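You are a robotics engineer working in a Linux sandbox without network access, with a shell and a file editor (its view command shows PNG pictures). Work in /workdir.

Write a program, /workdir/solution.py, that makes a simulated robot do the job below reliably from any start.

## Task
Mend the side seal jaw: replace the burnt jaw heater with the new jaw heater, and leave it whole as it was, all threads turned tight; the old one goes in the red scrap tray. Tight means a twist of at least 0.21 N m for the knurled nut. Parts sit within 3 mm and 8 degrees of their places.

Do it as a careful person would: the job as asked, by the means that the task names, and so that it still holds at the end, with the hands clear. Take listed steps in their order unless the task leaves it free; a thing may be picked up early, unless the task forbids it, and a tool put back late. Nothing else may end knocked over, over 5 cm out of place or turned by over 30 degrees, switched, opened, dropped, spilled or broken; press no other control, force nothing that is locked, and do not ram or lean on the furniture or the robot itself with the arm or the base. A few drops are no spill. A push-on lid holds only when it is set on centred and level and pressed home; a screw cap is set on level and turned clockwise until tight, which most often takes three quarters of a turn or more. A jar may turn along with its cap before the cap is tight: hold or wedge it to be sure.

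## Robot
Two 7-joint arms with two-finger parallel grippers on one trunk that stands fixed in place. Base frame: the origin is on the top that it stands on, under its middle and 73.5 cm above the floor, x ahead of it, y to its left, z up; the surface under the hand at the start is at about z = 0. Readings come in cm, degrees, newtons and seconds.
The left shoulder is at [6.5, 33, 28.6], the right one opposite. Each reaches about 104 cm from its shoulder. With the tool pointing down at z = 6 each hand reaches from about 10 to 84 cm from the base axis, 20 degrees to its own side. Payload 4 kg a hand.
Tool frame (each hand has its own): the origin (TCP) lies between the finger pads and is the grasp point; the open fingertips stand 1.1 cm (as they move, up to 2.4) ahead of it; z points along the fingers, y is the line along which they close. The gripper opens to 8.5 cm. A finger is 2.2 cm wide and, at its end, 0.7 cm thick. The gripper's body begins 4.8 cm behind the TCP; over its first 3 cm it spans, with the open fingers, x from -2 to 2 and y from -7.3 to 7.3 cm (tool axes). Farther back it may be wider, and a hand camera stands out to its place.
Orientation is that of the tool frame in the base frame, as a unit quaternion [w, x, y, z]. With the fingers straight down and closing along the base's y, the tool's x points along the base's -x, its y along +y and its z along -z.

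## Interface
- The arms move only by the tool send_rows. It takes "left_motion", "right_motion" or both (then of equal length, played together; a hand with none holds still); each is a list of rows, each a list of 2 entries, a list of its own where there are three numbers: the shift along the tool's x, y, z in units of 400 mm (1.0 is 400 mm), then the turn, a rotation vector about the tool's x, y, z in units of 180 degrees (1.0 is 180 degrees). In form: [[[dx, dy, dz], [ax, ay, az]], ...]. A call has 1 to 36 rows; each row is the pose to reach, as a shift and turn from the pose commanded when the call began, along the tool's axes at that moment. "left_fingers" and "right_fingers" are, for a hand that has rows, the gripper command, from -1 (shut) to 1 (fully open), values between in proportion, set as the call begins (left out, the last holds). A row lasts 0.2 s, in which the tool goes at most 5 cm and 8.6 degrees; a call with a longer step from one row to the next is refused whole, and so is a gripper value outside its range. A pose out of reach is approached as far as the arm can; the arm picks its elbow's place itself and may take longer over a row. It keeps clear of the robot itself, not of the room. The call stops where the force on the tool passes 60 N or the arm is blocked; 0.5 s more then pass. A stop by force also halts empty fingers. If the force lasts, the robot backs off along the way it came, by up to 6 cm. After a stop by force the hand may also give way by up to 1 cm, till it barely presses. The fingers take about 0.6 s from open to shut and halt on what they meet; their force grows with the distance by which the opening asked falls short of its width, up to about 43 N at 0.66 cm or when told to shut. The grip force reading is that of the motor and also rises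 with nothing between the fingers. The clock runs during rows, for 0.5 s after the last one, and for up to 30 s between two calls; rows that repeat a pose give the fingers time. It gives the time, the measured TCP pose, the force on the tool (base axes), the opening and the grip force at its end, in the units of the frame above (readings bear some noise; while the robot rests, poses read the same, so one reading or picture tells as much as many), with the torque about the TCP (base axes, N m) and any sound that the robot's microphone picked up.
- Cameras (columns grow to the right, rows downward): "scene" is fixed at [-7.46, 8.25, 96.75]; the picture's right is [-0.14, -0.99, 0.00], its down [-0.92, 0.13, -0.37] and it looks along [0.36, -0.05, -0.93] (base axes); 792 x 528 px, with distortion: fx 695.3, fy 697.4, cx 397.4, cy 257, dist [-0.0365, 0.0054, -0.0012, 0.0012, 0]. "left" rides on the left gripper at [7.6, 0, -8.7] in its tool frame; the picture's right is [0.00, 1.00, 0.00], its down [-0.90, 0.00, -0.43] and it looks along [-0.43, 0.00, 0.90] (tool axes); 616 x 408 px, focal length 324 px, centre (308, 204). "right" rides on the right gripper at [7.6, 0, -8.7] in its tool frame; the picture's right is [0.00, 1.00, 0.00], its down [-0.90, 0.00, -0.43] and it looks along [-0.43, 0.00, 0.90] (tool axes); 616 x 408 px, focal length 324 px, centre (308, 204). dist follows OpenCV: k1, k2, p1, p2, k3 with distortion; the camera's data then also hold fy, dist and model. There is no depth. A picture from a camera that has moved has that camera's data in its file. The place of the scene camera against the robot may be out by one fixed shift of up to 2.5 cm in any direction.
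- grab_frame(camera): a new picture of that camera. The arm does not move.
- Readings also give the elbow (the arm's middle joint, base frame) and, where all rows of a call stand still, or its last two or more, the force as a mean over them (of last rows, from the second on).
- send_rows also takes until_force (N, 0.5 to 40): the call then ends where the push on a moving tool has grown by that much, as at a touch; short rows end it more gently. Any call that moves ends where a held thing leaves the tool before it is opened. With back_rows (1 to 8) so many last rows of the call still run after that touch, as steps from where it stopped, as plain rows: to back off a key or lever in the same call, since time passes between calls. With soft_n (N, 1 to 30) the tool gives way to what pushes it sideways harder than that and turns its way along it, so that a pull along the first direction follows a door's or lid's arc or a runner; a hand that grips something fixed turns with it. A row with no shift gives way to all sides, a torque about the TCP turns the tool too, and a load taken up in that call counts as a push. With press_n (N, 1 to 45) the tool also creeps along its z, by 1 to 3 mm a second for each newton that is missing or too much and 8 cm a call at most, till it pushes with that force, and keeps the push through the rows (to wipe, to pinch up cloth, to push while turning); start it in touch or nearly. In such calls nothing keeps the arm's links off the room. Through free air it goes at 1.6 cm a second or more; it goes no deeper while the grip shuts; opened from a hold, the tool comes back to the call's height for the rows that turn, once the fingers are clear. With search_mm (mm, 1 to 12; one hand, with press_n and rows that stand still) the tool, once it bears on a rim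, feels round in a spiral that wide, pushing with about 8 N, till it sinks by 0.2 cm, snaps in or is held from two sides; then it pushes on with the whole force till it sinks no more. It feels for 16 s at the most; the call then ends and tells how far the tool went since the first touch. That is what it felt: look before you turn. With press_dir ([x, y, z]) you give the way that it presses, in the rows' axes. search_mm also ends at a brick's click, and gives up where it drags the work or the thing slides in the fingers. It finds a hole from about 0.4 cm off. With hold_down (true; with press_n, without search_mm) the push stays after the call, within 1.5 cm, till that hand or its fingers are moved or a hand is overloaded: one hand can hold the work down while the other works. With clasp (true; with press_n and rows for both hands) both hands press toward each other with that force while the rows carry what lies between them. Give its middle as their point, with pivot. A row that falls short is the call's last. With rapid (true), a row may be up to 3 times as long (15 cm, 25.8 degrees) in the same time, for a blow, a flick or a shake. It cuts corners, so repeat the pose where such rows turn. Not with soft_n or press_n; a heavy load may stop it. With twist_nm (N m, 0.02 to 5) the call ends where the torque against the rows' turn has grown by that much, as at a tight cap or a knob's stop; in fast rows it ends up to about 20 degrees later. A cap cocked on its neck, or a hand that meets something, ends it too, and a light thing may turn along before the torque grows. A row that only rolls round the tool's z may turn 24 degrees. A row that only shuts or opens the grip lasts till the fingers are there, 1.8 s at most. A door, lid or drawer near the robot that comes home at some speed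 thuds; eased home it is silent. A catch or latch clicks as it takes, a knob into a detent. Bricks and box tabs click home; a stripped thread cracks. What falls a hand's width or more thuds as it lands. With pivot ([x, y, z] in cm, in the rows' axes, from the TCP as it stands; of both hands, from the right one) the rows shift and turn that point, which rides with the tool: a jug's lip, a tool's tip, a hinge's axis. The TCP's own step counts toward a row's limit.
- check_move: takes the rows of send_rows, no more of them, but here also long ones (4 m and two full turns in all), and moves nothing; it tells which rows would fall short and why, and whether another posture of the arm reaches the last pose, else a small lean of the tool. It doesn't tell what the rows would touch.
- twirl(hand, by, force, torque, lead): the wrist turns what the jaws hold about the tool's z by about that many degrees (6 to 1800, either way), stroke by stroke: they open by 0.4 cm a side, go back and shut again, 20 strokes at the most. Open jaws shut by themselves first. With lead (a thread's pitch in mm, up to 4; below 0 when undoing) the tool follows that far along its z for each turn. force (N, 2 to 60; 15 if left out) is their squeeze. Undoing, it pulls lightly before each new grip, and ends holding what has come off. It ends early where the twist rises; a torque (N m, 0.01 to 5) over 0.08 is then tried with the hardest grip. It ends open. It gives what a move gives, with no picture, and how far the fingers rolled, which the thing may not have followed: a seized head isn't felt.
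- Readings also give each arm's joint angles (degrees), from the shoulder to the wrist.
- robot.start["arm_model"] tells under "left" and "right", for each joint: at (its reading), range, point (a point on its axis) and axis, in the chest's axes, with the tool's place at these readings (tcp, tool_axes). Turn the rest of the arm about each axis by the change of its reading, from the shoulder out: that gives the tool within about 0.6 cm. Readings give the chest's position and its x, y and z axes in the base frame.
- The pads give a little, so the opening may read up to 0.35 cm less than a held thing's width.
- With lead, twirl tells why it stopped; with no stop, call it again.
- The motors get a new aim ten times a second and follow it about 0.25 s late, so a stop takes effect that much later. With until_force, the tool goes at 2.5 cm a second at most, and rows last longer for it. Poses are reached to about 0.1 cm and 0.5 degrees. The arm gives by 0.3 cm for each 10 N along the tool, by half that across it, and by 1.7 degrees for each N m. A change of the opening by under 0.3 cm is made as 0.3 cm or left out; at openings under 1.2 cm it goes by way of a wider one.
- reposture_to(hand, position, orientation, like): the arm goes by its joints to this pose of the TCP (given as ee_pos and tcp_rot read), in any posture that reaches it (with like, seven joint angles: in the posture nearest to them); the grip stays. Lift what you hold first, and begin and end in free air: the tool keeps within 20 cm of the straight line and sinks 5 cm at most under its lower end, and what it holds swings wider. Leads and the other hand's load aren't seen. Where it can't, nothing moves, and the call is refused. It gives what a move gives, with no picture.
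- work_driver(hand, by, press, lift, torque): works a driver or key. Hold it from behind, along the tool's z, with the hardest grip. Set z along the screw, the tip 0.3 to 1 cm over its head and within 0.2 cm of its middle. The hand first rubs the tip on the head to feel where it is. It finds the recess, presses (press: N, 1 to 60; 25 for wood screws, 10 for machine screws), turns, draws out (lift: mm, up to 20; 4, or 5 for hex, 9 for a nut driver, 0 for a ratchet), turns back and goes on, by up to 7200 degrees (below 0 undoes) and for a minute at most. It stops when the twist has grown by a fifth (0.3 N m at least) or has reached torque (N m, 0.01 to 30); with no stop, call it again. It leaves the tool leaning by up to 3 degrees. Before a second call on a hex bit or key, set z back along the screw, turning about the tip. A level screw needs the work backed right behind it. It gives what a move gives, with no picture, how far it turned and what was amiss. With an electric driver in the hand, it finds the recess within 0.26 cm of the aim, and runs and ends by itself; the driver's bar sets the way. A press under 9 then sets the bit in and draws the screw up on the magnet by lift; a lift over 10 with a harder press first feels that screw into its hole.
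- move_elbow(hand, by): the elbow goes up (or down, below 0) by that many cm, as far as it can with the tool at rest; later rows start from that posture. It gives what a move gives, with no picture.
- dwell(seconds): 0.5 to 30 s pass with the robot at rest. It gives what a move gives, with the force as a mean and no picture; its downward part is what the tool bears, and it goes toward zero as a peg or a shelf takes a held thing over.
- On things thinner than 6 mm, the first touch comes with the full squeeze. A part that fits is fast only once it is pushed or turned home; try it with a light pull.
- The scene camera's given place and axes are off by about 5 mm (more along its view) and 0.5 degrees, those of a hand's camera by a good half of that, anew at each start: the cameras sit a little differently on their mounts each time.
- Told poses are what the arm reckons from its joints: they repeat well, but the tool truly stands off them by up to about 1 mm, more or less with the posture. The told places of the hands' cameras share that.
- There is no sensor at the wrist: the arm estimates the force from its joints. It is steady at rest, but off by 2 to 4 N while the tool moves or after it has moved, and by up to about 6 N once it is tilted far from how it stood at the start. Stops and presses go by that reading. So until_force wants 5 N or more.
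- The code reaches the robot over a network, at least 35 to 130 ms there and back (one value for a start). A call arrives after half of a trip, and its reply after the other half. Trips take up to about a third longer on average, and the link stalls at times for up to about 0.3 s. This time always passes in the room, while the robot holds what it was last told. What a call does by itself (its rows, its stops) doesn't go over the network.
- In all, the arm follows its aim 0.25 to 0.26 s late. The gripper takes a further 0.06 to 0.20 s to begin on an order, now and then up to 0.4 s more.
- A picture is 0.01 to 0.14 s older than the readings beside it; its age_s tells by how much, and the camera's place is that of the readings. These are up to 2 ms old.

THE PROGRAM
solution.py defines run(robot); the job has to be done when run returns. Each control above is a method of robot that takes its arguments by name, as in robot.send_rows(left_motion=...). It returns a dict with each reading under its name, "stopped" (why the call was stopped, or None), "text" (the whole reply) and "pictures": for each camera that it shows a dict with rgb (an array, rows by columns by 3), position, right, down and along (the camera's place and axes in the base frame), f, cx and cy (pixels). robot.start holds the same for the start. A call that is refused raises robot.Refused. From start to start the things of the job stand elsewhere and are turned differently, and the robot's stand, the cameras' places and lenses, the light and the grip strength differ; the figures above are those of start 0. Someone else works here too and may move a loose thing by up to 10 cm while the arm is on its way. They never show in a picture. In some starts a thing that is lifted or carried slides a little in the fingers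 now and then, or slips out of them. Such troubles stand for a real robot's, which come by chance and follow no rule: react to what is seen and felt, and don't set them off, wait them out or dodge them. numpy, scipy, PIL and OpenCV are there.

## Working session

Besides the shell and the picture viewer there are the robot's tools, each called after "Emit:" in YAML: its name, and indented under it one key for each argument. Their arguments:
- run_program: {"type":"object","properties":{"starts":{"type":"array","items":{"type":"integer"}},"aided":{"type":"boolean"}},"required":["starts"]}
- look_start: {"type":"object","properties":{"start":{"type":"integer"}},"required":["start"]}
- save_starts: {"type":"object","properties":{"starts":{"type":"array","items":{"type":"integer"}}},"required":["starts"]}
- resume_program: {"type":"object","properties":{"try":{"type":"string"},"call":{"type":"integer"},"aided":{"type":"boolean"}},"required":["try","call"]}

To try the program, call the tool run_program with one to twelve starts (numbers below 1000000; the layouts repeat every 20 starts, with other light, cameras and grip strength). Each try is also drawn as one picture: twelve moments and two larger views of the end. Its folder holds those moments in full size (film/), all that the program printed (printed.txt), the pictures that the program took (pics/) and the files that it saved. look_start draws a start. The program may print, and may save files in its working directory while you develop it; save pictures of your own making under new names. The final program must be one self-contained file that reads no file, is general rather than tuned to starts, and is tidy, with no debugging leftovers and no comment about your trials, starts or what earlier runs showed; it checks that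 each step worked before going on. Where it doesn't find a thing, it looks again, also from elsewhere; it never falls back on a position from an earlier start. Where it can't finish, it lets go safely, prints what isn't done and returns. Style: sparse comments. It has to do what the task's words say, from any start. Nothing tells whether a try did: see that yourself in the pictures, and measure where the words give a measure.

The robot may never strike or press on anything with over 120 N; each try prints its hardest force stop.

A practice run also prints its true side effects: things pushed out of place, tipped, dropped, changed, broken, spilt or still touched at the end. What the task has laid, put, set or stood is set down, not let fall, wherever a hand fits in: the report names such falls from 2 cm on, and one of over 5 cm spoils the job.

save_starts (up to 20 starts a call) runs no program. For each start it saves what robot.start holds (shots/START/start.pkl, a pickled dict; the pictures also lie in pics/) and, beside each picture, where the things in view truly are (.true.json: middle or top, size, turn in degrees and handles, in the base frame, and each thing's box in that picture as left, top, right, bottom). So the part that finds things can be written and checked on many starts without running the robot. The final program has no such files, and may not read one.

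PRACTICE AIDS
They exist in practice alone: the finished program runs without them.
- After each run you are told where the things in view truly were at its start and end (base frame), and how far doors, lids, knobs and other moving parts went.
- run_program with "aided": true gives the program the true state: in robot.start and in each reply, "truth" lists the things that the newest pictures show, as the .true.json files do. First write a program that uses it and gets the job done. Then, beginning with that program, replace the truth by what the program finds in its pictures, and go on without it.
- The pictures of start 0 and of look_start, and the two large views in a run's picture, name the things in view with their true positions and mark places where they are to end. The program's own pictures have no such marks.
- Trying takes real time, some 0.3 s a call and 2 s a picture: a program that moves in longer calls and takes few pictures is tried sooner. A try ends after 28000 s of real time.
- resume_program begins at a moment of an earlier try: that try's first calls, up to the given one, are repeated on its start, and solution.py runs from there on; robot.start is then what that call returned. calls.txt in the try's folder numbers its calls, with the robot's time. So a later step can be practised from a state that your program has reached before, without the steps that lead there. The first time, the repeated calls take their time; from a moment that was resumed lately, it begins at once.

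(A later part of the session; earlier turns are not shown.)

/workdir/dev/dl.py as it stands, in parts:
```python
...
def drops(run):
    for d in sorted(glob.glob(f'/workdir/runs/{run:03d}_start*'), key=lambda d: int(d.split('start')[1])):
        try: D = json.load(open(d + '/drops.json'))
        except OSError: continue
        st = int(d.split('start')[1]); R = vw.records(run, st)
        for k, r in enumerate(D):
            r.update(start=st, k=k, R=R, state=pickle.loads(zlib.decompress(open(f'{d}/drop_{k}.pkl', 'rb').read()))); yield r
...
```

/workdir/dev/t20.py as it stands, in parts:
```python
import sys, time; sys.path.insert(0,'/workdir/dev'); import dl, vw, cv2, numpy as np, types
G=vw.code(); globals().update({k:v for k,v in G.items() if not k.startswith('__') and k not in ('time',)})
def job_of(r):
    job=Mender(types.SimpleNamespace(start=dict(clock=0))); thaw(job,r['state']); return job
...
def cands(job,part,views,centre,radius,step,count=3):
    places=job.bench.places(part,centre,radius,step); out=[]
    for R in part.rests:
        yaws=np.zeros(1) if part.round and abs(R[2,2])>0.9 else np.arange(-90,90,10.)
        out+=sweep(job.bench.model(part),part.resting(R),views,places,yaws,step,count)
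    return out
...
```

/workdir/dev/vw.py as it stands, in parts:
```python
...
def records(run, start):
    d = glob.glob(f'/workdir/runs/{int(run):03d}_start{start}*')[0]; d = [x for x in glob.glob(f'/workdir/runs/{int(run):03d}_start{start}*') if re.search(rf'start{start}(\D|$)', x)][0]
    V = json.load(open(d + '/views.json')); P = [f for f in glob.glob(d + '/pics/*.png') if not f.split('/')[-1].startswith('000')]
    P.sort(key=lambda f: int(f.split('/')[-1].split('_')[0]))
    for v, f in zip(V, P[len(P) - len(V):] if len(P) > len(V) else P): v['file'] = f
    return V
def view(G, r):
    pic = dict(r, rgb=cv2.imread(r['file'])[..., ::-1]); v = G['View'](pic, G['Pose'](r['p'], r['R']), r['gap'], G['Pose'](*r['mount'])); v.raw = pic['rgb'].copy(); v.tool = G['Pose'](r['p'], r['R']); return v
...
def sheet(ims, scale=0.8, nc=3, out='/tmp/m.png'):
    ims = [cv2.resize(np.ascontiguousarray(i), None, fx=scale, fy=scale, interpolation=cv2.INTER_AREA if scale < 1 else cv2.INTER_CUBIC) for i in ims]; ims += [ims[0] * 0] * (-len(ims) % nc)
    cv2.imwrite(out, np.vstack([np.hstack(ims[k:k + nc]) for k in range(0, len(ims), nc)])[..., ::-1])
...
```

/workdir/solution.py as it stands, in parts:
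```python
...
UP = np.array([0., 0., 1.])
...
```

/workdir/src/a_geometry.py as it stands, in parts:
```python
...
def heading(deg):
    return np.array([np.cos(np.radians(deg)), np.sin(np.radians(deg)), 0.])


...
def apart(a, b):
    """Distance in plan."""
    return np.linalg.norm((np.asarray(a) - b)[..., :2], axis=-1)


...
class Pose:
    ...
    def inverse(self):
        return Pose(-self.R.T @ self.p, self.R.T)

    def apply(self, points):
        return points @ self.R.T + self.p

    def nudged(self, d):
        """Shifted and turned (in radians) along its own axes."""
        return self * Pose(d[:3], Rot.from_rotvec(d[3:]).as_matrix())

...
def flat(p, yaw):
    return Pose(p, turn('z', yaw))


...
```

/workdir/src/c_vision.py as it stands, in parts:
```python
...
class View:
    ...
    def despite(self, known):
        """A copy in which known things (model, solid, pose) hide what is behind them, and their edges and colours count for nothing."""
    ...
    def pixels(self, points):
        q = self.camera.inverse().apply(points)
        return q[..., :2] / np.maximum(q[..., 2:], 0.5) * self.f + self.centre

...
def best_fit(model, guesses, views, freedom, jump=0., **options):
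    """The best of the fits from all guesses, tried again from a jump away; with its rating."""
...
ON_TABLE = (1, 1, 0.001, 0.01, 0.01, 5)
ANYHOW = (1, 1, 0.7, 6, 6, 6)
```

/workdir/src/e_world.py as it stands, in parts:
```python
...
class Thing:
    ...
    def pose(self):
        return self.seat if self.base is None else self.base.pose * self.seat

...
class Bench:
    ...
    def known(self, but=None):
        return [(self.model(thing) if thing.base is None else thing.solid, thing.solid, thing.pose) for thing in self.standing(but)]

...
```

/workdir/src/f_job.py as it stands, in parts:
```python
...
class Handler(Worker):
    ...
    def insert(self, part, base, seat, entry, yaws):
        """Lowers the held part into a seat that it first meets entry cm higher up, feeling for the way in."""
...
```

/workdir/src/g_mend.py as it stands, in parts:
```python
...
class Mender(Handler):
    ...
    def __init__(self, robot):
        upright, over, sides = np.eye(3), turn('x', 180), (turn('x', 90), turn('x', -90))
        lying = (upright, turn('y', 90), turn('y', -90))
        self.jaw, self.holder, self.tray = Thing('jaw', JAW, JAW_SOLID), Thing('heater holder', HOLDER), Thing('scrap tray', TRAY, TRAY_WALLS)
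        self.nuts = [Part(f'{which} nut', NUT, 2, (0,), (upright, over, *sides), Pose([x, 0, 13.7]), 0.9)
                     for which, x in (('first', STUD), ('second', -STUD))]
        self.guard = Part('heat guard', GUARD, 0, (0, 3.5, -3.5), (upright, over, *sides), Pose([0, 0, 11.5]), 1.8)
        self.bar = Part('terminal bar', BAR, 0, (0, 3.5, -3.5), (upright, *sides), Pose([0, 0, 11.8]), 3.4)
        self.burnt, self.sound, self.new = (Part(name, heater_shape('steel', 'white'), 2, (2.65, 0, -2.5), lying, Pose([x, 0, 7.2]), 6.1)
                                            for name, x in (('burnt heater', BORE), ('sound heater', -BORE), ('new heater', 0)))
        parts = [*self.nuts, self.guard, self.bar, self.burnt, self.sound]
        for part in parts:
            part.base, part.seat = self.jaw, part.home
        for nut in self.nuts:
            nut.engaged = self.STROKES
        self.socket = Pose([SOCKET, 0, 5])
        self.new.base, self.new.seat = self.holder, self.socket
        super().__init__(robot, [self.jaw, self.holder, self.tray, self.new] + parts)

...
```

```bash
cd /workdir; cat > dev/t21.py <<'E'
import sys; sys.path.insert(0,'/workdir/dev'); from t20 import *
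ims=[]
for st in (7,11):
    R=vw.records(15,st)
    for k in range(2,12):
        v=vw.view(G,R[k]); t=[t for t in R[k]['truth'] if t['name']=='heat guard']
        if not t: continue
        P=flat(t[0]['centre'],t[0]['yaw']); e=P.inverse().apply(v.camera.p)
        if abs(e[1])>5.5:
            u=v.pixels(P.p); im=cv2.resize(cv2.getRectSubPix(v.raw,(260,260),(float(u[0]),float(u[1]))),(250,250)); ims.append(cv2.putText(im,f"{st} y{e[1]:.0f}",(3,18),0,0.6,(255,0,0),2))
vw.sheet(ims[:12],1,6)
E
python3 dev/t21.py
cat > dev/t22.py <<'E'
import sys; sys.path.insert(0,'/workdir/dev'); from t20 import *
def ident(job,part,views,centre,extra):
    model=job.bench.model(part)
    level=best_fit(model,extra+cands(job,part,views,centre,4,0.3),views,ON_TABLE,0.6)
    if level[0] is None: return (Pose(),0),(Pose(),0)
    lean=best_fit(model,[level[0]],views,ANYHOW); rng=np.random.default_rng(0)
    for k in range(14):
        if lean[1]>0.72 and k>1: break
        lean=max(lean,best_fit(model,[lean[0].nudged(rng.normal(size=6)*np.repeat([0.7,0.35],3)*s) for s in (0.4,0.4,0.7,0.7,1,1)],views,ANYHOW),key=lambda f:f[1])
    return level,lean
half=int(sys.argv[1])
for n,r in enumerate(dl.drops(15)):
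    t=r['truth']
    if not t or n%2!=half: continue
    job=job_of(r); part=[p for p in job.bench.things if p.name==r['part']][0]; t0=time.time()
    raw=[vw.view(G,r['R'][k]) for k in r['close']]; views=[v.despite(job.bench.known(part)) for v in raw]
    seats=[job.jaw.pose*part.home, job.holder.pose*job.socket]
    c=np.array(t['centre']); level,lean=ident(job,part,views,c+[1,0.5,0],[s for s in seats if apart(s.p,c)<4])
    s=f"{r['start']}.{r['k']} {r['part'][-6:]} z{t['centre'][2]} level {level[1]:.2f} {err(part,level[0],t)} lean {lean[1]:.2f} {err(part,lean[0],t)} {time.time()-t0:.0f}s"
    part.seat=lean[0]; part.lost=False; views=[v.despite(job.bench.known()) for v in raw]
    level,lean=ident(job,part,views,job.jaw.pose.p+3*heading(n*70.),[flat(job.jaw.pose.p+3*heading(n*70.)+2*UP,0)])
    print(s, f'| false {level[1]:.2f} {lean[1]:.2f}', flush=True)
E
python3 dev/t22.py 0 > /tmp/a0 2>&1 & python3 dev/t22.py 1 > /tmp/a1 2>&1; wait; cat /tmp/a0 /tmp/a1 | sort -k2,2
```

```text
11.2  guard z1.4 level 0.92 e0.0 t0/0 lean 0.91 e0.1 t0/0 3s | false 0.05 0.28
12.2  guard z11.6 level 0.64 e0.1 t0/0 lean 0.66 e0.1 t0/0 6s | false 0.03 0.06
14.2  guard z12.4 level 0.28 e1.6 t0/47 lean 0.71 e0.1 t48/47 7s | false 0.29 0.32
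15.2  guard z1.4 level 0.89 e0.1 t180/180 lean 0.88 e0.1 t180/180 3s | false 0.00 0.35
16.2  guard z1.4 level 0.93 e0.1 t180/180 lean 0.93 e0.1 t180/180 3s | false 0.28 0.40
17.2  guard z11.6 level 0.61 e0.1 t0/0 lean 0.63 e0.1 t1/0 6s | false 0.01 0.39
6.2  guard z1.4 level 0.89 e0.1 t180/180 lean 0.91 e0.1 t180/180 3s | false 0.01 0.22
7.2  guard z1.4 level 0.88 e0.0 t0/0 lean 0.90 e0.1 t0/0 3s | false 0.11 0.50
8.2  guard z1.4 level 0.90 e0.1 t0/0 lean 0.89 e0.1 t0/0 3s | false 0.19 0.27
11.3 al bar z1.4 level 0.89 e0.0 t90/90 lean 0.88 e0.0 t90/90 2s | false 0.14 0.51
13.3 al bar z2.0 level 0.43 e1.2 t0/122 lean 0.76 e0.1 t58/122 5s | false 0.11 0.39
15.3 al bar z0.8 level 0.95 e0.0 t0/180 lean 0.97 e0.1 t0/180 2s | false 0.25 0.37
16.3 al bar z0.8 level 0.95 e0.1 t0/0 lean 0.95 e0.1 t0/0 2s | false 0.11 0.22
6.3 al bar z11.8 level 0.74 e0.1 t0/0 lean 0.74 e0.1 t1/0 2s | false 0.14 0.23
7.3 al bar z0.8 level 0.92 e0.1 t0/0 lean 0.92 e0.1 t1/0 2s | false 0.17 0.62
9.3 al bar z0.8 level 0.89 e0.1 t0/180 lean 0.90 e0.1 t0/180 2s | false 0.21 0.26
11.4 heater z4.7 level 0.69 e0.0 t0/0 lean 0.70 e0.1 t0/0 5s | false 0.22 0.32
11.5 heater z4.3 level 0.70 e0.1 t0/0 lean 0.72 e0.1 t0/0 5s | false 0.19 0.27
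13.4 heater z5.7 level 0.55 e0.0 t0/0 lean 0.61 e0.2 t1/0 4s | false 0.14 0.33
13.5 heater z0.7 level 0.60 e0.1 t90/88 lean 0.63 e0.1 t86/88 5s | false 0.00 0.00
15.4 heater z4.3 level 0.78 e0.0 t0/0 lean 0.80 e0.1 t0/0 1s | false 0.12 0.14
15.5 heater z0.7 level 0.46 e0.2 t90/88 lean 0.51 e0.4 t74/88 5s | false 0.33 0.45
16.4 heater z7.2 level 0.61 e0.0 t0/0 lean 0.62 e0.1 t1/0 4s | false 0.24 0.33
16.5 heater z1.4 level 0.54 e0.6 t90/99 lean 0.60 e0.4 t89/99 5s | false 0.10 0.15
7.4 heater z7.2 level 0.68 e0.0 t0/0 lean 0.68 e0.1 t2/0 4s | false 0.20 0.33
7.5 heater z4.3 level 0.73 e0.0 t0/0 lean 0.79 e0.1 t0/0 1s | false 0.52 0.60
9.4 heater z4.7 level 0.70 e0.1 t0/0 lean 0.70 e0.1 t0/0 4s | false 0.34 0.34
9.5 heater z5.0 level 0.62 e0.1 t0/0 lean 0.64 e0.2 t0/0 5s | false 0.00 0.18
11.1 nd nut z0.8 level 0.80 e0.0 t0/0 lean 0.84 e0.1 t2/0 1s | false 0.36 0.39
12.1 nd nut z0.8 level 0.80 e0.0 t0/0 lean 0.82 e0.1 t2/0 1s | false 0.07 0.14
13.1 nd nut z0.8 level 0.67 e0.0 t180/180 lean 0.74 e0.2 t176/180 1s | false 0.19 0.52
14.1 nd nut z0.8 level 0.72 e0.0 t0/0 lean 0.80 e0.1 t2/0 1s | false 0.12 0.17
15.1 nd nut z1.4 level 0.60 e0.1 t90/90 lean 0.61 e0.1 t90/90 4s | false 0.21 0.31
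16.1 nd nut z0.8 level 0.78 e0.1 t0/0 lean 0.82 e0.1 t1/0 1s | false 0.24 0.34
17.1 nd nut z2.2 level 0.61 e0.1 t0/0 lean 0.61 e0.1 t4/0 3s | false 0.33 0.40
6.1 nd nut z0.8 level 0.73 e0.1 t0/0 lean 0.76 e0.1 t3/0 1s | false 0.00 0.00
7.1 nd nut z0.8 level 0.74 e0.1 t0/0 lean 0.77 e0.1 t3/0 1s | false 0.29 0.32
8.1 nd nut z0.8 level 0.70 e0.1 t180/180 lean 0.71 e0.1 t179/180 4s | false 0.10 0.26
9.1 nd nut z2.2 level 0.62 e0.1 t180/180 lean 0.67 e0.1 t170/180 4s | false 0.63 0.61
10.0 st nut z0.8 level 0.67 e0.0 t180/180 lean 0.69 e0.1 t179/180 4s | false 0.30 0.42
11.0 st nut z0.8 level 0.71 e0.0 t0/0 lean 0.71 e0.1 t3/0 3s | false 0.27 0.29
12.0 st nut z0.8 level 0.67 e0.1 t180/180 lean 0.69 e0.1 t177/180 4s | false 0.00 0.35
13.0 st nut z0.8 level 0.77 e0.0 t0/0 lean 0.81 e0.2 t8/0 1s | false 0.18 0.38
14.0 st nut z0.8 level 0.73 e0.0 t0/0 lean 0.78 e0.1 t2/0 1s | false 0.00 0.32
15.0 st nut z1.4 level 0.49 e0.1 t90/90 lean 0.51 e0.1 t88/90 4s | false 0.27 0.42
16.0 st nut z0.8 level 0.75 e0.1 t180/180 lean 0.77 e0.1 t178/180 1s | false 0.00 0.00
17.0 st nut z0.8 level 0.70 e0.0 t0/0 lean 0.72 e0.1 t3/0 1s | false 0.44 0.49
6.0 st nut z0.8 level 0.75 e0.1 t180/180 lean 0.76 e0.1 t179/180 1s | false 0.12 0.32
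7.0 st nut z0.8 level 0.78 e0.0 t0/0 lean 0.79 e0.3 t9/0 1s | false 0.31 0.44
8.0 st nut z0.8 level 0.65 e0.0 t180/180 lean 0.66 e0.1 t178/180 4s | false 0.00 0.00
9.0 st nut z0.8 level 0.71 e0.1 t180/180 lean 0.73 e0.1 t179/180 2s | false 0.20 0.29
```

View /tmp/m.png

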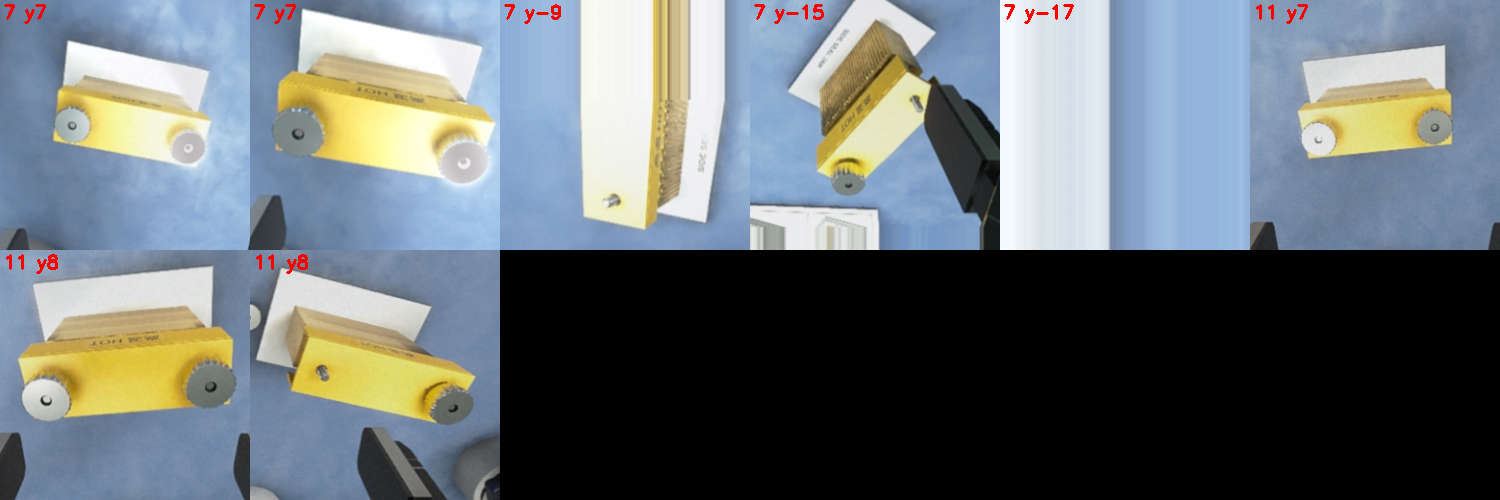

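```bash
cd /workdir; sed -i "s/print(s, f'| false {level\[1\]:.2f} {lean\[1\]:.2f}', flush=True)/am=lambda p,V:[round(v.evidence(job.bench.model(part),p)[0]) for v in V]; print(s[:22], am(part.seat,tv), f'| false {level[1]:.2f} {am(level[0],views)} {lean[1]:.2f} {am(lean[0],views)} {np.round(job.jaw.pose.inverse().apply(lean[0].p))}', flush=True)/; s/    part.seat=lean\[0\]; part.lost=False;/    tv=views; part.seat=lean[0]; part.lost=False;/" dev/t22.py
python3 dev/t22.py 0 > /tmp/a0 2>&1 & python3 dev/t22.py 1 > /tmp/a1 2>&1; wait; cat /tmp/a0 /tmp/a1 | awk '/false 0.[4-9]|\] 0.[4-9]|z7.2|z2.2|z1.4 l.*nut|nut z1.4|z5.0/' | sort -k2,2
```

```text
16.2  guard z1.4 level [234, 196, 220] | false 0.28 [109, 147, 0] 0.40 [18, 26, 0] [-2. -1.  0.]
7.2  guard z1.4 level  [114, 132, 146] | false 0.11 [21, 6, 19] 0.50 [0, 0, 6] [ 1. -1.  1.]
11.3 al bar z1.4 level [115, 115, 111] | false 0.14 [33, 23, 42] 0.51 [0, 0, 6] [1. 2. 2.]
7.3 al bar z0.8 level  [128, 122, 122] | false 0.17 [63, 82, 30] 0.62 [0, 64, 0] [-0. -3. -2.]
15.5 heater z0.7 level [56, 45, 46] | false 0.33 [0, 0, 51] 0.45 [0, 1, 52] [0. 4. 4.]
16.4 heater z7.2 level [22, 15, 15] | false 0.24 [0, 1, 8] 0.33 [0, 12, 15] [2. 2. 2.]
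7.4 heater z7.2 level  [24, 24, 22] | false 0.20 [34, 0, 46] 0.33 [9, 0, 12] [2. 4. 1.]
7.5 heater z4.3 level  [42, 42, 35] | false 0.52 [15, 0, 0] 0.60 [11, 0, 0] [0. 5. 3.]
9.5 heater z5.0 level  [23, 27, 25] | false 0.00 [0, 0, 0] 0.18 [5, 0, 0] [ 3. -0.  1.]
13.1 nd nut z0.8 level [53, 54, 52] | false 0.19 [23, 18, 0] 0.52 [7, 0, 0] [-4.  2.  5.]
15.1 nd nut z1.4 level [38, 32, 34] | false 0.21 [29, 28, 3] 0.31 [19, 19, 0] [-7. -1.  2.]
17.1 nd nut z2.2 level [7, 31, 30] | false 0.33 [0, 5, 7] 0.40 [0, 0, 4] [-2. -4.  1.]
9.1 nd nut z2.2 level  [37, 35, 0] | false 0.63 [0, 10, 33] 0.61 [0, 10, 33] [2. 4. 3.]
10.0 st nut z0.8 level [52, 52, 52] | false 0.30 [0, 0, 10] 0.42 [0, 0, 13] [3. 5. 3.]
15.0 st nut z1.4 level [34, 37, 32] | false 0.27 [22, 6, 33] 0.42 [13, 5, 14] [-2.  4.  1.]
17.0 st nut z0.8 level [38, 34, 38] | false 0.44 [0, 0, 21] 0.49 [0, 0, 26] [-1.  3.  2.]
7.0 st nut z0.8 level  [22, 21, 22] | false 0.31 [0, 17, 10] 0.44 [0, 16, 10] [-1.  5.  3.]
```

```bash
cd /workdir && ls -la . src dev && wc -l src/* && cat build.py && cat src/a_geometry.py src/b_shapes.py
```

```text
.:
total 112
drwxr-xr-x  8 agent agent  4096 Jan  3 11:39 .
drwxr-xr-x 22 root  root   4096 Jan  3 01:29 ..
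-rw-r--r--  1 agent agent   738 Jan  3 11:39 build.py
drwxr-xr-x  2 agent agent  4096 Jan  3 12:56 dev
drwxr-xr-x  2 agent agent  4096 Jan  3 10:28 pics
drwxr-xr-x 63 agent agent  4096 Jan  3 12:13 runs
drwxr-xr-x 22 agent agent  4096 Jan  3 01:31 shots
-rw-r--r--  1 agent agent 76718 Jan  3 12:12 solution.py
drwxr-xr-x  2 agent agent  4096 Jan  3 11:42 src
drwxr-xr-x  3 agent agent  4096 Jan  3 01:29 start0

dev:
total 196
drwxr-xr-x 2 agent agent  4096 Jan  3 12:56 .
drwxr-xr-x 8 agent agent  4096 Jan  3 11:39 ..
-rw-r--r-- 1 agent agent   527 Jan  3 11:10 data.py
-rw-r--r-- 1 agent agent   586 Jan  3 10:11 dbg.py
-rw-r--r-- 1 agent agent  1097 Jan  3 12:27 dl.py
-rw-r--r-- 1 agent agent   923 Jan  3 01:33 e1.py
-rw-r--r-- 1 agent agent   922 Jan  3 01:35 e2.py
-rw-r--r-- 1 agent agent  1504 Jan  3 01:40 e3.py
-rw-r--r-- 1 agent agent  2094 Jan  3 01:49 e4.py
-rw-r--r-- 1 agent agent  1305 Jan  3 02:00 e5.py
-rw-r--r-- 1 agent agent  3091 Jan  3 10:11 e6.py
-rw-r--r-- 1 agent agent  2857 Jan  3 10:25 e7.py
-rw-r--r-- 1 agent agent  3474 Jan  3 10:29 e8.py
-rw-r--r-- 1 agent agent 14590 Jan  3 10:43 e9.py
-rw-r--r-- 1 agent agent 13008 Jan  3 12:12 fake.py
-rw-r--r-- 1 agent agent  3870 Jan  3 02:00 lib0.py
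-rw-r--r-- 1 agent agent   412 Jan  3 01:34 mont.py
-rw-r--r-- 1 agent agent  6547 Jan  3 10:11 motion.py
-rw-r--r-- 1 agent agent   984 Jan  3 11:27 shapes.py
-rw-r--r-- 1 agent agent   687 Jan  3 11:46 summ.py
-rw-r--r-- 1 agent agent  1016 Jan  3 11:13 t1.py
-rw-r--r-- 1 agent agent  1762 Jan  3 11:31 t10.py
-rw-r--r-- 1 agent agent   663 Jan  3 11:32 t11.py
-rw-r--r-- 1 agent agent   865 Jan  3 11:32 t12.py
-rw-r--r-- 1 agent agent  3215 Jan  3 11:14 t2.py
-rw-r--r-- 1 agent agent  1620 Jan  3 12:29 t20.py
-rw-r--r-- 1 agent agent   564 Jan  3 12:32 t21.py
-rw-r--r-- 1 agent agent  1735 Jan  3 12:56 t22.py
-rw-r--r-- 1 agent agent  1611 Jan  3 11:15 t3.py
-rw-r--r-- 1 agent agent  2190 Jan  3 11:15 t4.py
-rw-r--r-- 1 agent agent  1115 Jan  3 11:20 t5.py
-rw-r--r-- 1 agent agent  1090 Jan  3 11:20 t6.py
-rw-r--r-- 1 agent agent   942 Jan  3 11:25 t7.py
-rw-r--r-- 1 agent agent  1799 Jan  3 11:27 t8.py
-rw-r--r-- 1 agent agent  2129 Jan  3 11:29 t9.py
-rw-r--r-- 1 agent agent 15407 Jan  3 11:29 vision.py
-rw-r--r-- 1 agent agent  1716 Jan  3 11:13 vt.py
-rw-r--r-- 1 agent agent  1980 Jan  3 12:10 vw.py
-rw-r--r-- 1 agent agent  2564 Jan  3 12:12 x_drops.py

src:
total 96
drwxr-xr-x 2 agent agent  4096 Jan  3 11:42 .
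drwxr-xr-x 8 agent agent  4096 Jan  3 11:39 ..
-rw-r--r-- 1 agent agent  2565 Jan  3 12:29 a_geometry.py
-rw-r--r-- 1 agent agent  7209 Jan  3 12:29 b_shapes.py
-rw-r--r-- 1 agent agent 11891 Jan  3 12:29 c_vision.py
-rw-r--r-- 1 agent agent  5501 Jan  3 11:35 d_robot.py
-rw-r--r-- 1 agent agent  5702 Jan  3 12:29 e_world.py
-rw-r--r-- 1 agent agent 20103 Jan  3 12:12 f_job.py
-rw-r--r-- 1 agent agent 17302 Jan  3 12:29 g_mend.py
-rw-r--r-- 1 agent agent  6110 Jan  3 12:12 z_debug.py
  100 src/a_geometry.py
  133 src/b_shapes.py
  211 src/c_vision.py
  114 src/d_robot.py
  111 src/e_world.py
  360 src/f_job.py
  338 src/g_mend.py
   85 src/z_debug.py
 1452 total
"""build.py final | dev [state.pkl] [extra.py] [NAME=value ...]"""
import sys, glob, base64, re
src = ''.join(open(f).read() for f in sorted(glob.glob('/workdir/src/[a-y]_*.py')))
if sys.argv[1] == 'final':
    src = ''.join(l for l in src.splitlines(True) if not l.rstrip().endswith('#dbg'))
else:
    src += open('/workdir/src/z_debug.py').read()
    for a in sys.argv[2:]:
        if a.endswith('.pkl'): src += f"RESUME = '{base64.b64encode(open(a, 'rb').read()).decode()}'\nRESUME_CALL = {re.findall(r'state_([0-9]+)', a)[0]}\n"
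        elif a.endswith('.py'): src += open(a).read()
        else: src += a + '\n'
compile(src, 'solution.py', 'exec'); open('/workdir/solution.py', 'w').write(src); print(len(src.splitlines()), 'lines')
"""Replaces the burnt heater of the side seal jaw.

Everything is found by fitting models of the parts to the hand cameras' pictures. Lengths are in cm, angles in degrees.
"""
import copy
import functools
import itertools

import cv2
import numpy as np
from scipy.ndimage import maximum_filter1d
from scipy.spatial.transform import Rotation as Rot

UP = np.array([0., 0., 1.])
STILL = [[0., 0., 0.], [0., 0., 0.]]


class Failed(Exception):
    """A step did not work; the step above it may try again."""


class GiveUp(Exception):
    """The job cannot be finished."""


# ---------------------------------------------------------------- geometry

def wrap(deg, period=360.):
    return (deg + period / 2) % period - period / 2


def ramp(x, a, b):
    return np.clip((x - a) / (b - a), 0, 1)


def turn(axis, deg):
    return Rot.from_euler(axis, deg, degrees=True).as_matrix()


def heading(deg):
    return np.array([np.cos(np.radians(deg)), np.sin(np.radians(deg)), 0.])


def bearing(v):
    return float(np.degrees(np.arctan2(v[1], v[0])))


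def at_height(p, z):
    return np.array([p[0], p[1], z], float)


def apart(a, b):
    """Distance in plan."""
    return np.linalg.norm((np.asarray(a) - b)[..., :2], axis=-1)


def disc(centre, radius, step):
    k = np.arange(-radius, radius + step / 2, step)
    grid = np.stack(np.meshgrid(k, k, [0.]), -1).reshape(-1, 3)
    return at_height(centre, 0) + grid[apart(grid, 0) <= radius]


class Pose:
    def __init__(self, p=(0, 0, 0), R=np.eye(3)):
        self.p, self.R = np.array(p, float), np.array(R, float)

    def __mul__(self, other):
        return Pose(self.p + self.R @ other.p, self.R @ other.R)

    def inverse(self):
        return Pose(-self.R.T @ self.p, self.R.T)

    def apply(self, points):
        return points @ self.R.T + self.p

    def nudged(self, d):
        """Shifted and turned (in radians) along its own axes."""
        return self * Pose(d[:3], Rot.from_rotvec(d[3:]).as_matrix())

    def raised(self, z):
        return Pose(self.p + z * UP, self.R)

    def angle_to(self, other):
        return float(np.degrees(Rot.from_matrix(self.R.T @ other.R).magnitude()))


def flat(p, yaw):
    return Pose(p, turn('z', yaw))


def down(p, yaw, pitch=0.):
    """A tool pose: fingers down, camera looking toward yaw; a positive pitch swings the fingers that way."""
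    return Pose(p, turn('z', yaw) @ turn('y', 180 - pitch))


def yaw_pitch(tool):
    yaw = bearing(tool.R[:, 1]) - 90
    return yaw, float(np.degrees(np.arctan2(tool.R[:, 2] @ heading(yaw), -tool.R[2, 2])))


# ---------------------------------------------------------------- shapes: lists of upright convex prisms (outline, bottom, top, tint)

def block(length, width, z0, z1, tint=None, x=0., y=0.):
    return [(np.array([[1, 1], [-1, 1], [-1, -1], [1, -1]]) * [length / 2, width / 2] + [x, y], z0, z1, tint)]


def rod(diameter, z0, z1, tint=None, x=0.):
    a = np.linspace(0, 2 * np.pi, 28, endpoint=False)
    return [(np.stack([np.cos(a), np.sin(a)], 1) * diameter / 2 + [x, 0], z0, z1, tint)]


def rounded(length, width, z0, z1, tint, radius):
    a = np.radians([90 * k + d for k in range(4) for d in (0, 30, 60, 90)])
    centres = np.repeat(block(length - 2 * radius, width - 2 * radius, z0, z1)[0][0], 4, axis=0)
    return [(centres + radius * np.stack([np.cos(a), np.sin(a)], 1), z0, z1, tint)]


def holes(diameter, z0, z1, xs=(0,)):
    """The two mouths of holes that run from z0 up to z1."""
    return [prism for x in xs for prism in rod(diameter, z1, z1 + 0.005, 'hole', x) + rod(diameter, z0, z0 - 0.005, 'hole', x)]


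def moved(shape, x, z):
    return [(outline + [x, 0], z0 + z, z1 + z, tint) for outline, z0, z1, tint in shape]


def corners(prism):
    outline, z0, z1, _ = prism
    return np.vstack([np.c_[outline, np.full(len(outline), z)] for z in (z0, z1)])


def heater_shape(shaft, head):
    return rod(1.2, -4.3, 1.8, shaft) + rod(1.59, 1.8, 3.64, head) + rod(0.39, 3.64, 4.33, shaft)


STUD, BORE, SOCKET = 4.59, 2.1, -6.75
NUT = rod(2.7, -0.35, 0.8, 'steel') + rod(1.35, -0.8, -0.35, 'steel') + holes(0.66, -0.8, 0.8)
BAR = block(11.36, 2.8, -0.8, 0.8, 'brown') + holes(0.73, -0.8, 0.8, (STUD, -STUD)) + holes(0.84, -0.8, 0.8, (BORE, -BORE))
GUARD = (block(12.4, 4.2, 1.14, 1.4, 'yellow') + holes(0.8, 1.14, 1.4, (STUD, -STUD))
         + block(12.4, 0.26, -1.4, 1.14, 'yellow', y=1.97) + block(12.4, 0.26, -1.4, 1.14, 'yellow', y=-1.97))
JAW = (block(15.86, 9.8, 0, 1.2, 'white') + block(11.2, 3.55, 1.2, 9, 'yellow') + rod(1.17, 9, 10.88, 'green')
       + [prism for x in (STUD, -STUD) for prism in rod(1.37, 9, 10.95, 'steel', x) + rod(0.54, 10.95, 14.3, 'steel', x)])
JAW_SOLID = block(16, 10, 0, 1.4) + JAW[1:]
HOLDER = block(18, 5, 0, 3.3, 'white') + holes(1.35, 0, 3.3, (SOCKET, 2.25, 6.75)) + holes(0.75, 0, 3.3, (-2.25,))
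TRAY = rounded(18.1, 12.6, 4.6, 5, 'red', 1.8) + rounded(16.2, 10.7, 5, 5.005, 'hole', 1) + rounded(17, 11.5, 0, 4.6, 'red', 1.3)
TRAY_WALLS = block(17, 11.5, 0, 0.4) + [prism for s in (1, -1) for prism in block(18.1, 1.5, 0, 5, y=5.55 * s) + block(1.5, 12.6, 0, 5, x=8.3 * s)]


def finger_reach(gap):
    return float(np.interp(gap, [2.8, 4.2, 6.4, 8.5], [2.38, 2.22, 1.8, 1.1]))


def hand_outline(gap):
    """What the hand covers in its own camera's picture."""
    tip, shape = finger_reach(gap), block(4, 15, -7, -5.3)
    for s in (1, -1):
        shape += block(2.3, 1.4, -6, tip + 0.1, y=s * (gap / 2 + 0.65)) + block(3, 2, -6, tip - 3.3, y=s * (gap / 2 + 1.1))
        shape += block(2.6, 6, -6, tip - 4, y=s * (gap / 2 + 3.3))
    return shape


def hand_points(gap):
    """Points all over the fingers, the gripper, its camera and the wrist, in the tool frame."""
    tip, side = finger_reach(gap), gap / 2
    boxes = [(-1.1, 1.1, side, side + 0.75, tip - 3.7, tip), (-1.1, 1.1, -side - 0.75, -side, tip - 3.7, tip),
             (-1.8, 1.8, -side - 3, side + 3, -4.8, tip - 3.7), (-2, 2, -7.3, 7.3, -10, -4.8),
             (4, 10.2, -2.6, 2.6, -12.5, -7.4), (-4, 4, -4, 4, -15, -7.8), (-4.7, 4.7, -4.7, 4.7, -34, -15)]
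    grids = [np.meshgrid(*[np.linspace(a, b, int((b - a) / 2) + 2) for a, b in np.reshape(box, (3, 2))]) for box in boxes]
    return np.vstack([np.stack(grid, -1).reshape(-1, 3) for grid in grids])


class Model:
    """Points along the edges of a shape, each with the two faces that meet there."""

    def __init__(self, shape):
        self.shape, self.planes, rows = shape, [], []
        for index, (outline, z0, z1, tint) in enumerate(shape):
            feet = np.c_[outline, np.zeros(len(outline))]
            sides = np.roll(feet, -1, 0) - feet
            normals = np.cross(sides, UP) / np.linalg.norm(sides, axis=1)[:, None]
            if tint != 'hole':
                self.planes.append((np.vstack([normals, UP, -UP]), np.r_[(normals * feet).sum(1), z1, -z0]))
            for k, (foot, side, normal) in enumerate(zip(feet, sides, normals)):
                if tint == 'hole':
                    edges = [(foot + z1 * UP, side, *[np.sign(z1 - z0) * UP] * 2)]
                else:
                    edges = [(foot + z1 * UP, side, normal, UP), (foot + z0 * UP, side, normal, -UP),
                             (foot + z0 * UP, (z1 - z0) * UP, normal, normals[k - 1])]
                for start, span, a, b in edges:
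                    length = np.linalg.norm(span)
                    n = int(length / 0.3 + 0.987)
                    along = (np.arange(n)[:, None] + 0.5) / n
                    rows.append(np.c_[start + along * span, np.tile(np.r_[span / length, a, b, length / n, index], (n, 1))])
        rows = np.vstack(rows)
        p, a, b = rows[:, :3], rows[:, 6:9] * 0.02, rows[:, 9:12] * 0.02
        flush = (self.contains(p + a - b) | self.contains(p - a + b)) & ~self.contains(p + a + b) & ((a * b).sum(1) < 1e-4)
        rows = rows[~flush]
        self.points, self.tangents, self.faces = rows[:, :3], rows[:, 3:6], (rows[:, 6:9], rows[:, 9:12])
        self.length, self.owner = rows[:, 12], rows[:, 13].astype(int)
        self.tints = np.array([prism[3] for prism in shape])[self.owner]
        self.crease = ((self.faces[0] * self.faces[1]).sum(1) < 0.7) | (self.tints == 'hole')

    def prisms(self, tint):
        return [prism for prism in self.shape if prism[3] == tint]

    def contains(self, points):
        return np.any([(points @ normals.T < offsets).all(1) for normals, offsets in self.planes], 0)

    def hides(self, points, eye):
        """Which of the points the shape hides from the eye; all in the shape's own frame."""
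        hidden, rays = np.zeros(len(points), bool), eye - points
        for normals, offsets in self.planes:
            inside, rate = offsets - 0.03 - points @ normals.T, rays @ normals.T
            t = inside / np.where(np.abs(rate) < 1e-9, 1e-9, rate)
            hidden |= np.where(rate < 0, t, 0).max(1) < np.where(rate < 0, 1, t).min(1)
        return hidden

    def in_sight(self, eye):
        a, b = (((eye - self.points) * face).sum(1) > 0 for face in self.faces)
        index = np.flatnonzero((a ^ b) | (a & b & self.crease))
        return index[~self.hides(self.points[index], eye)]

    def probes(self, eye, depth, count=120):
        """Pairs of points just inside and outside the edges that may form the outline, and their tints."""
        index = np.union1d(self.in_sight(eye), np.flatnonzero(self.crease))
        index = index[self.tints[index] != 'hole']
        length = np.cumsum(self.length[index])
        index = index[np.searchsorted(length, (np.arange(count) + 0.5) / count * length[-1])]
        out = self.faces[0][index] + self.faces[1][index]
        out *= depth / np.linalg.norm(out, axis=1)[:, None]
        return self.points[index] - out, self.points[index] + out, self.tints[index]
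```

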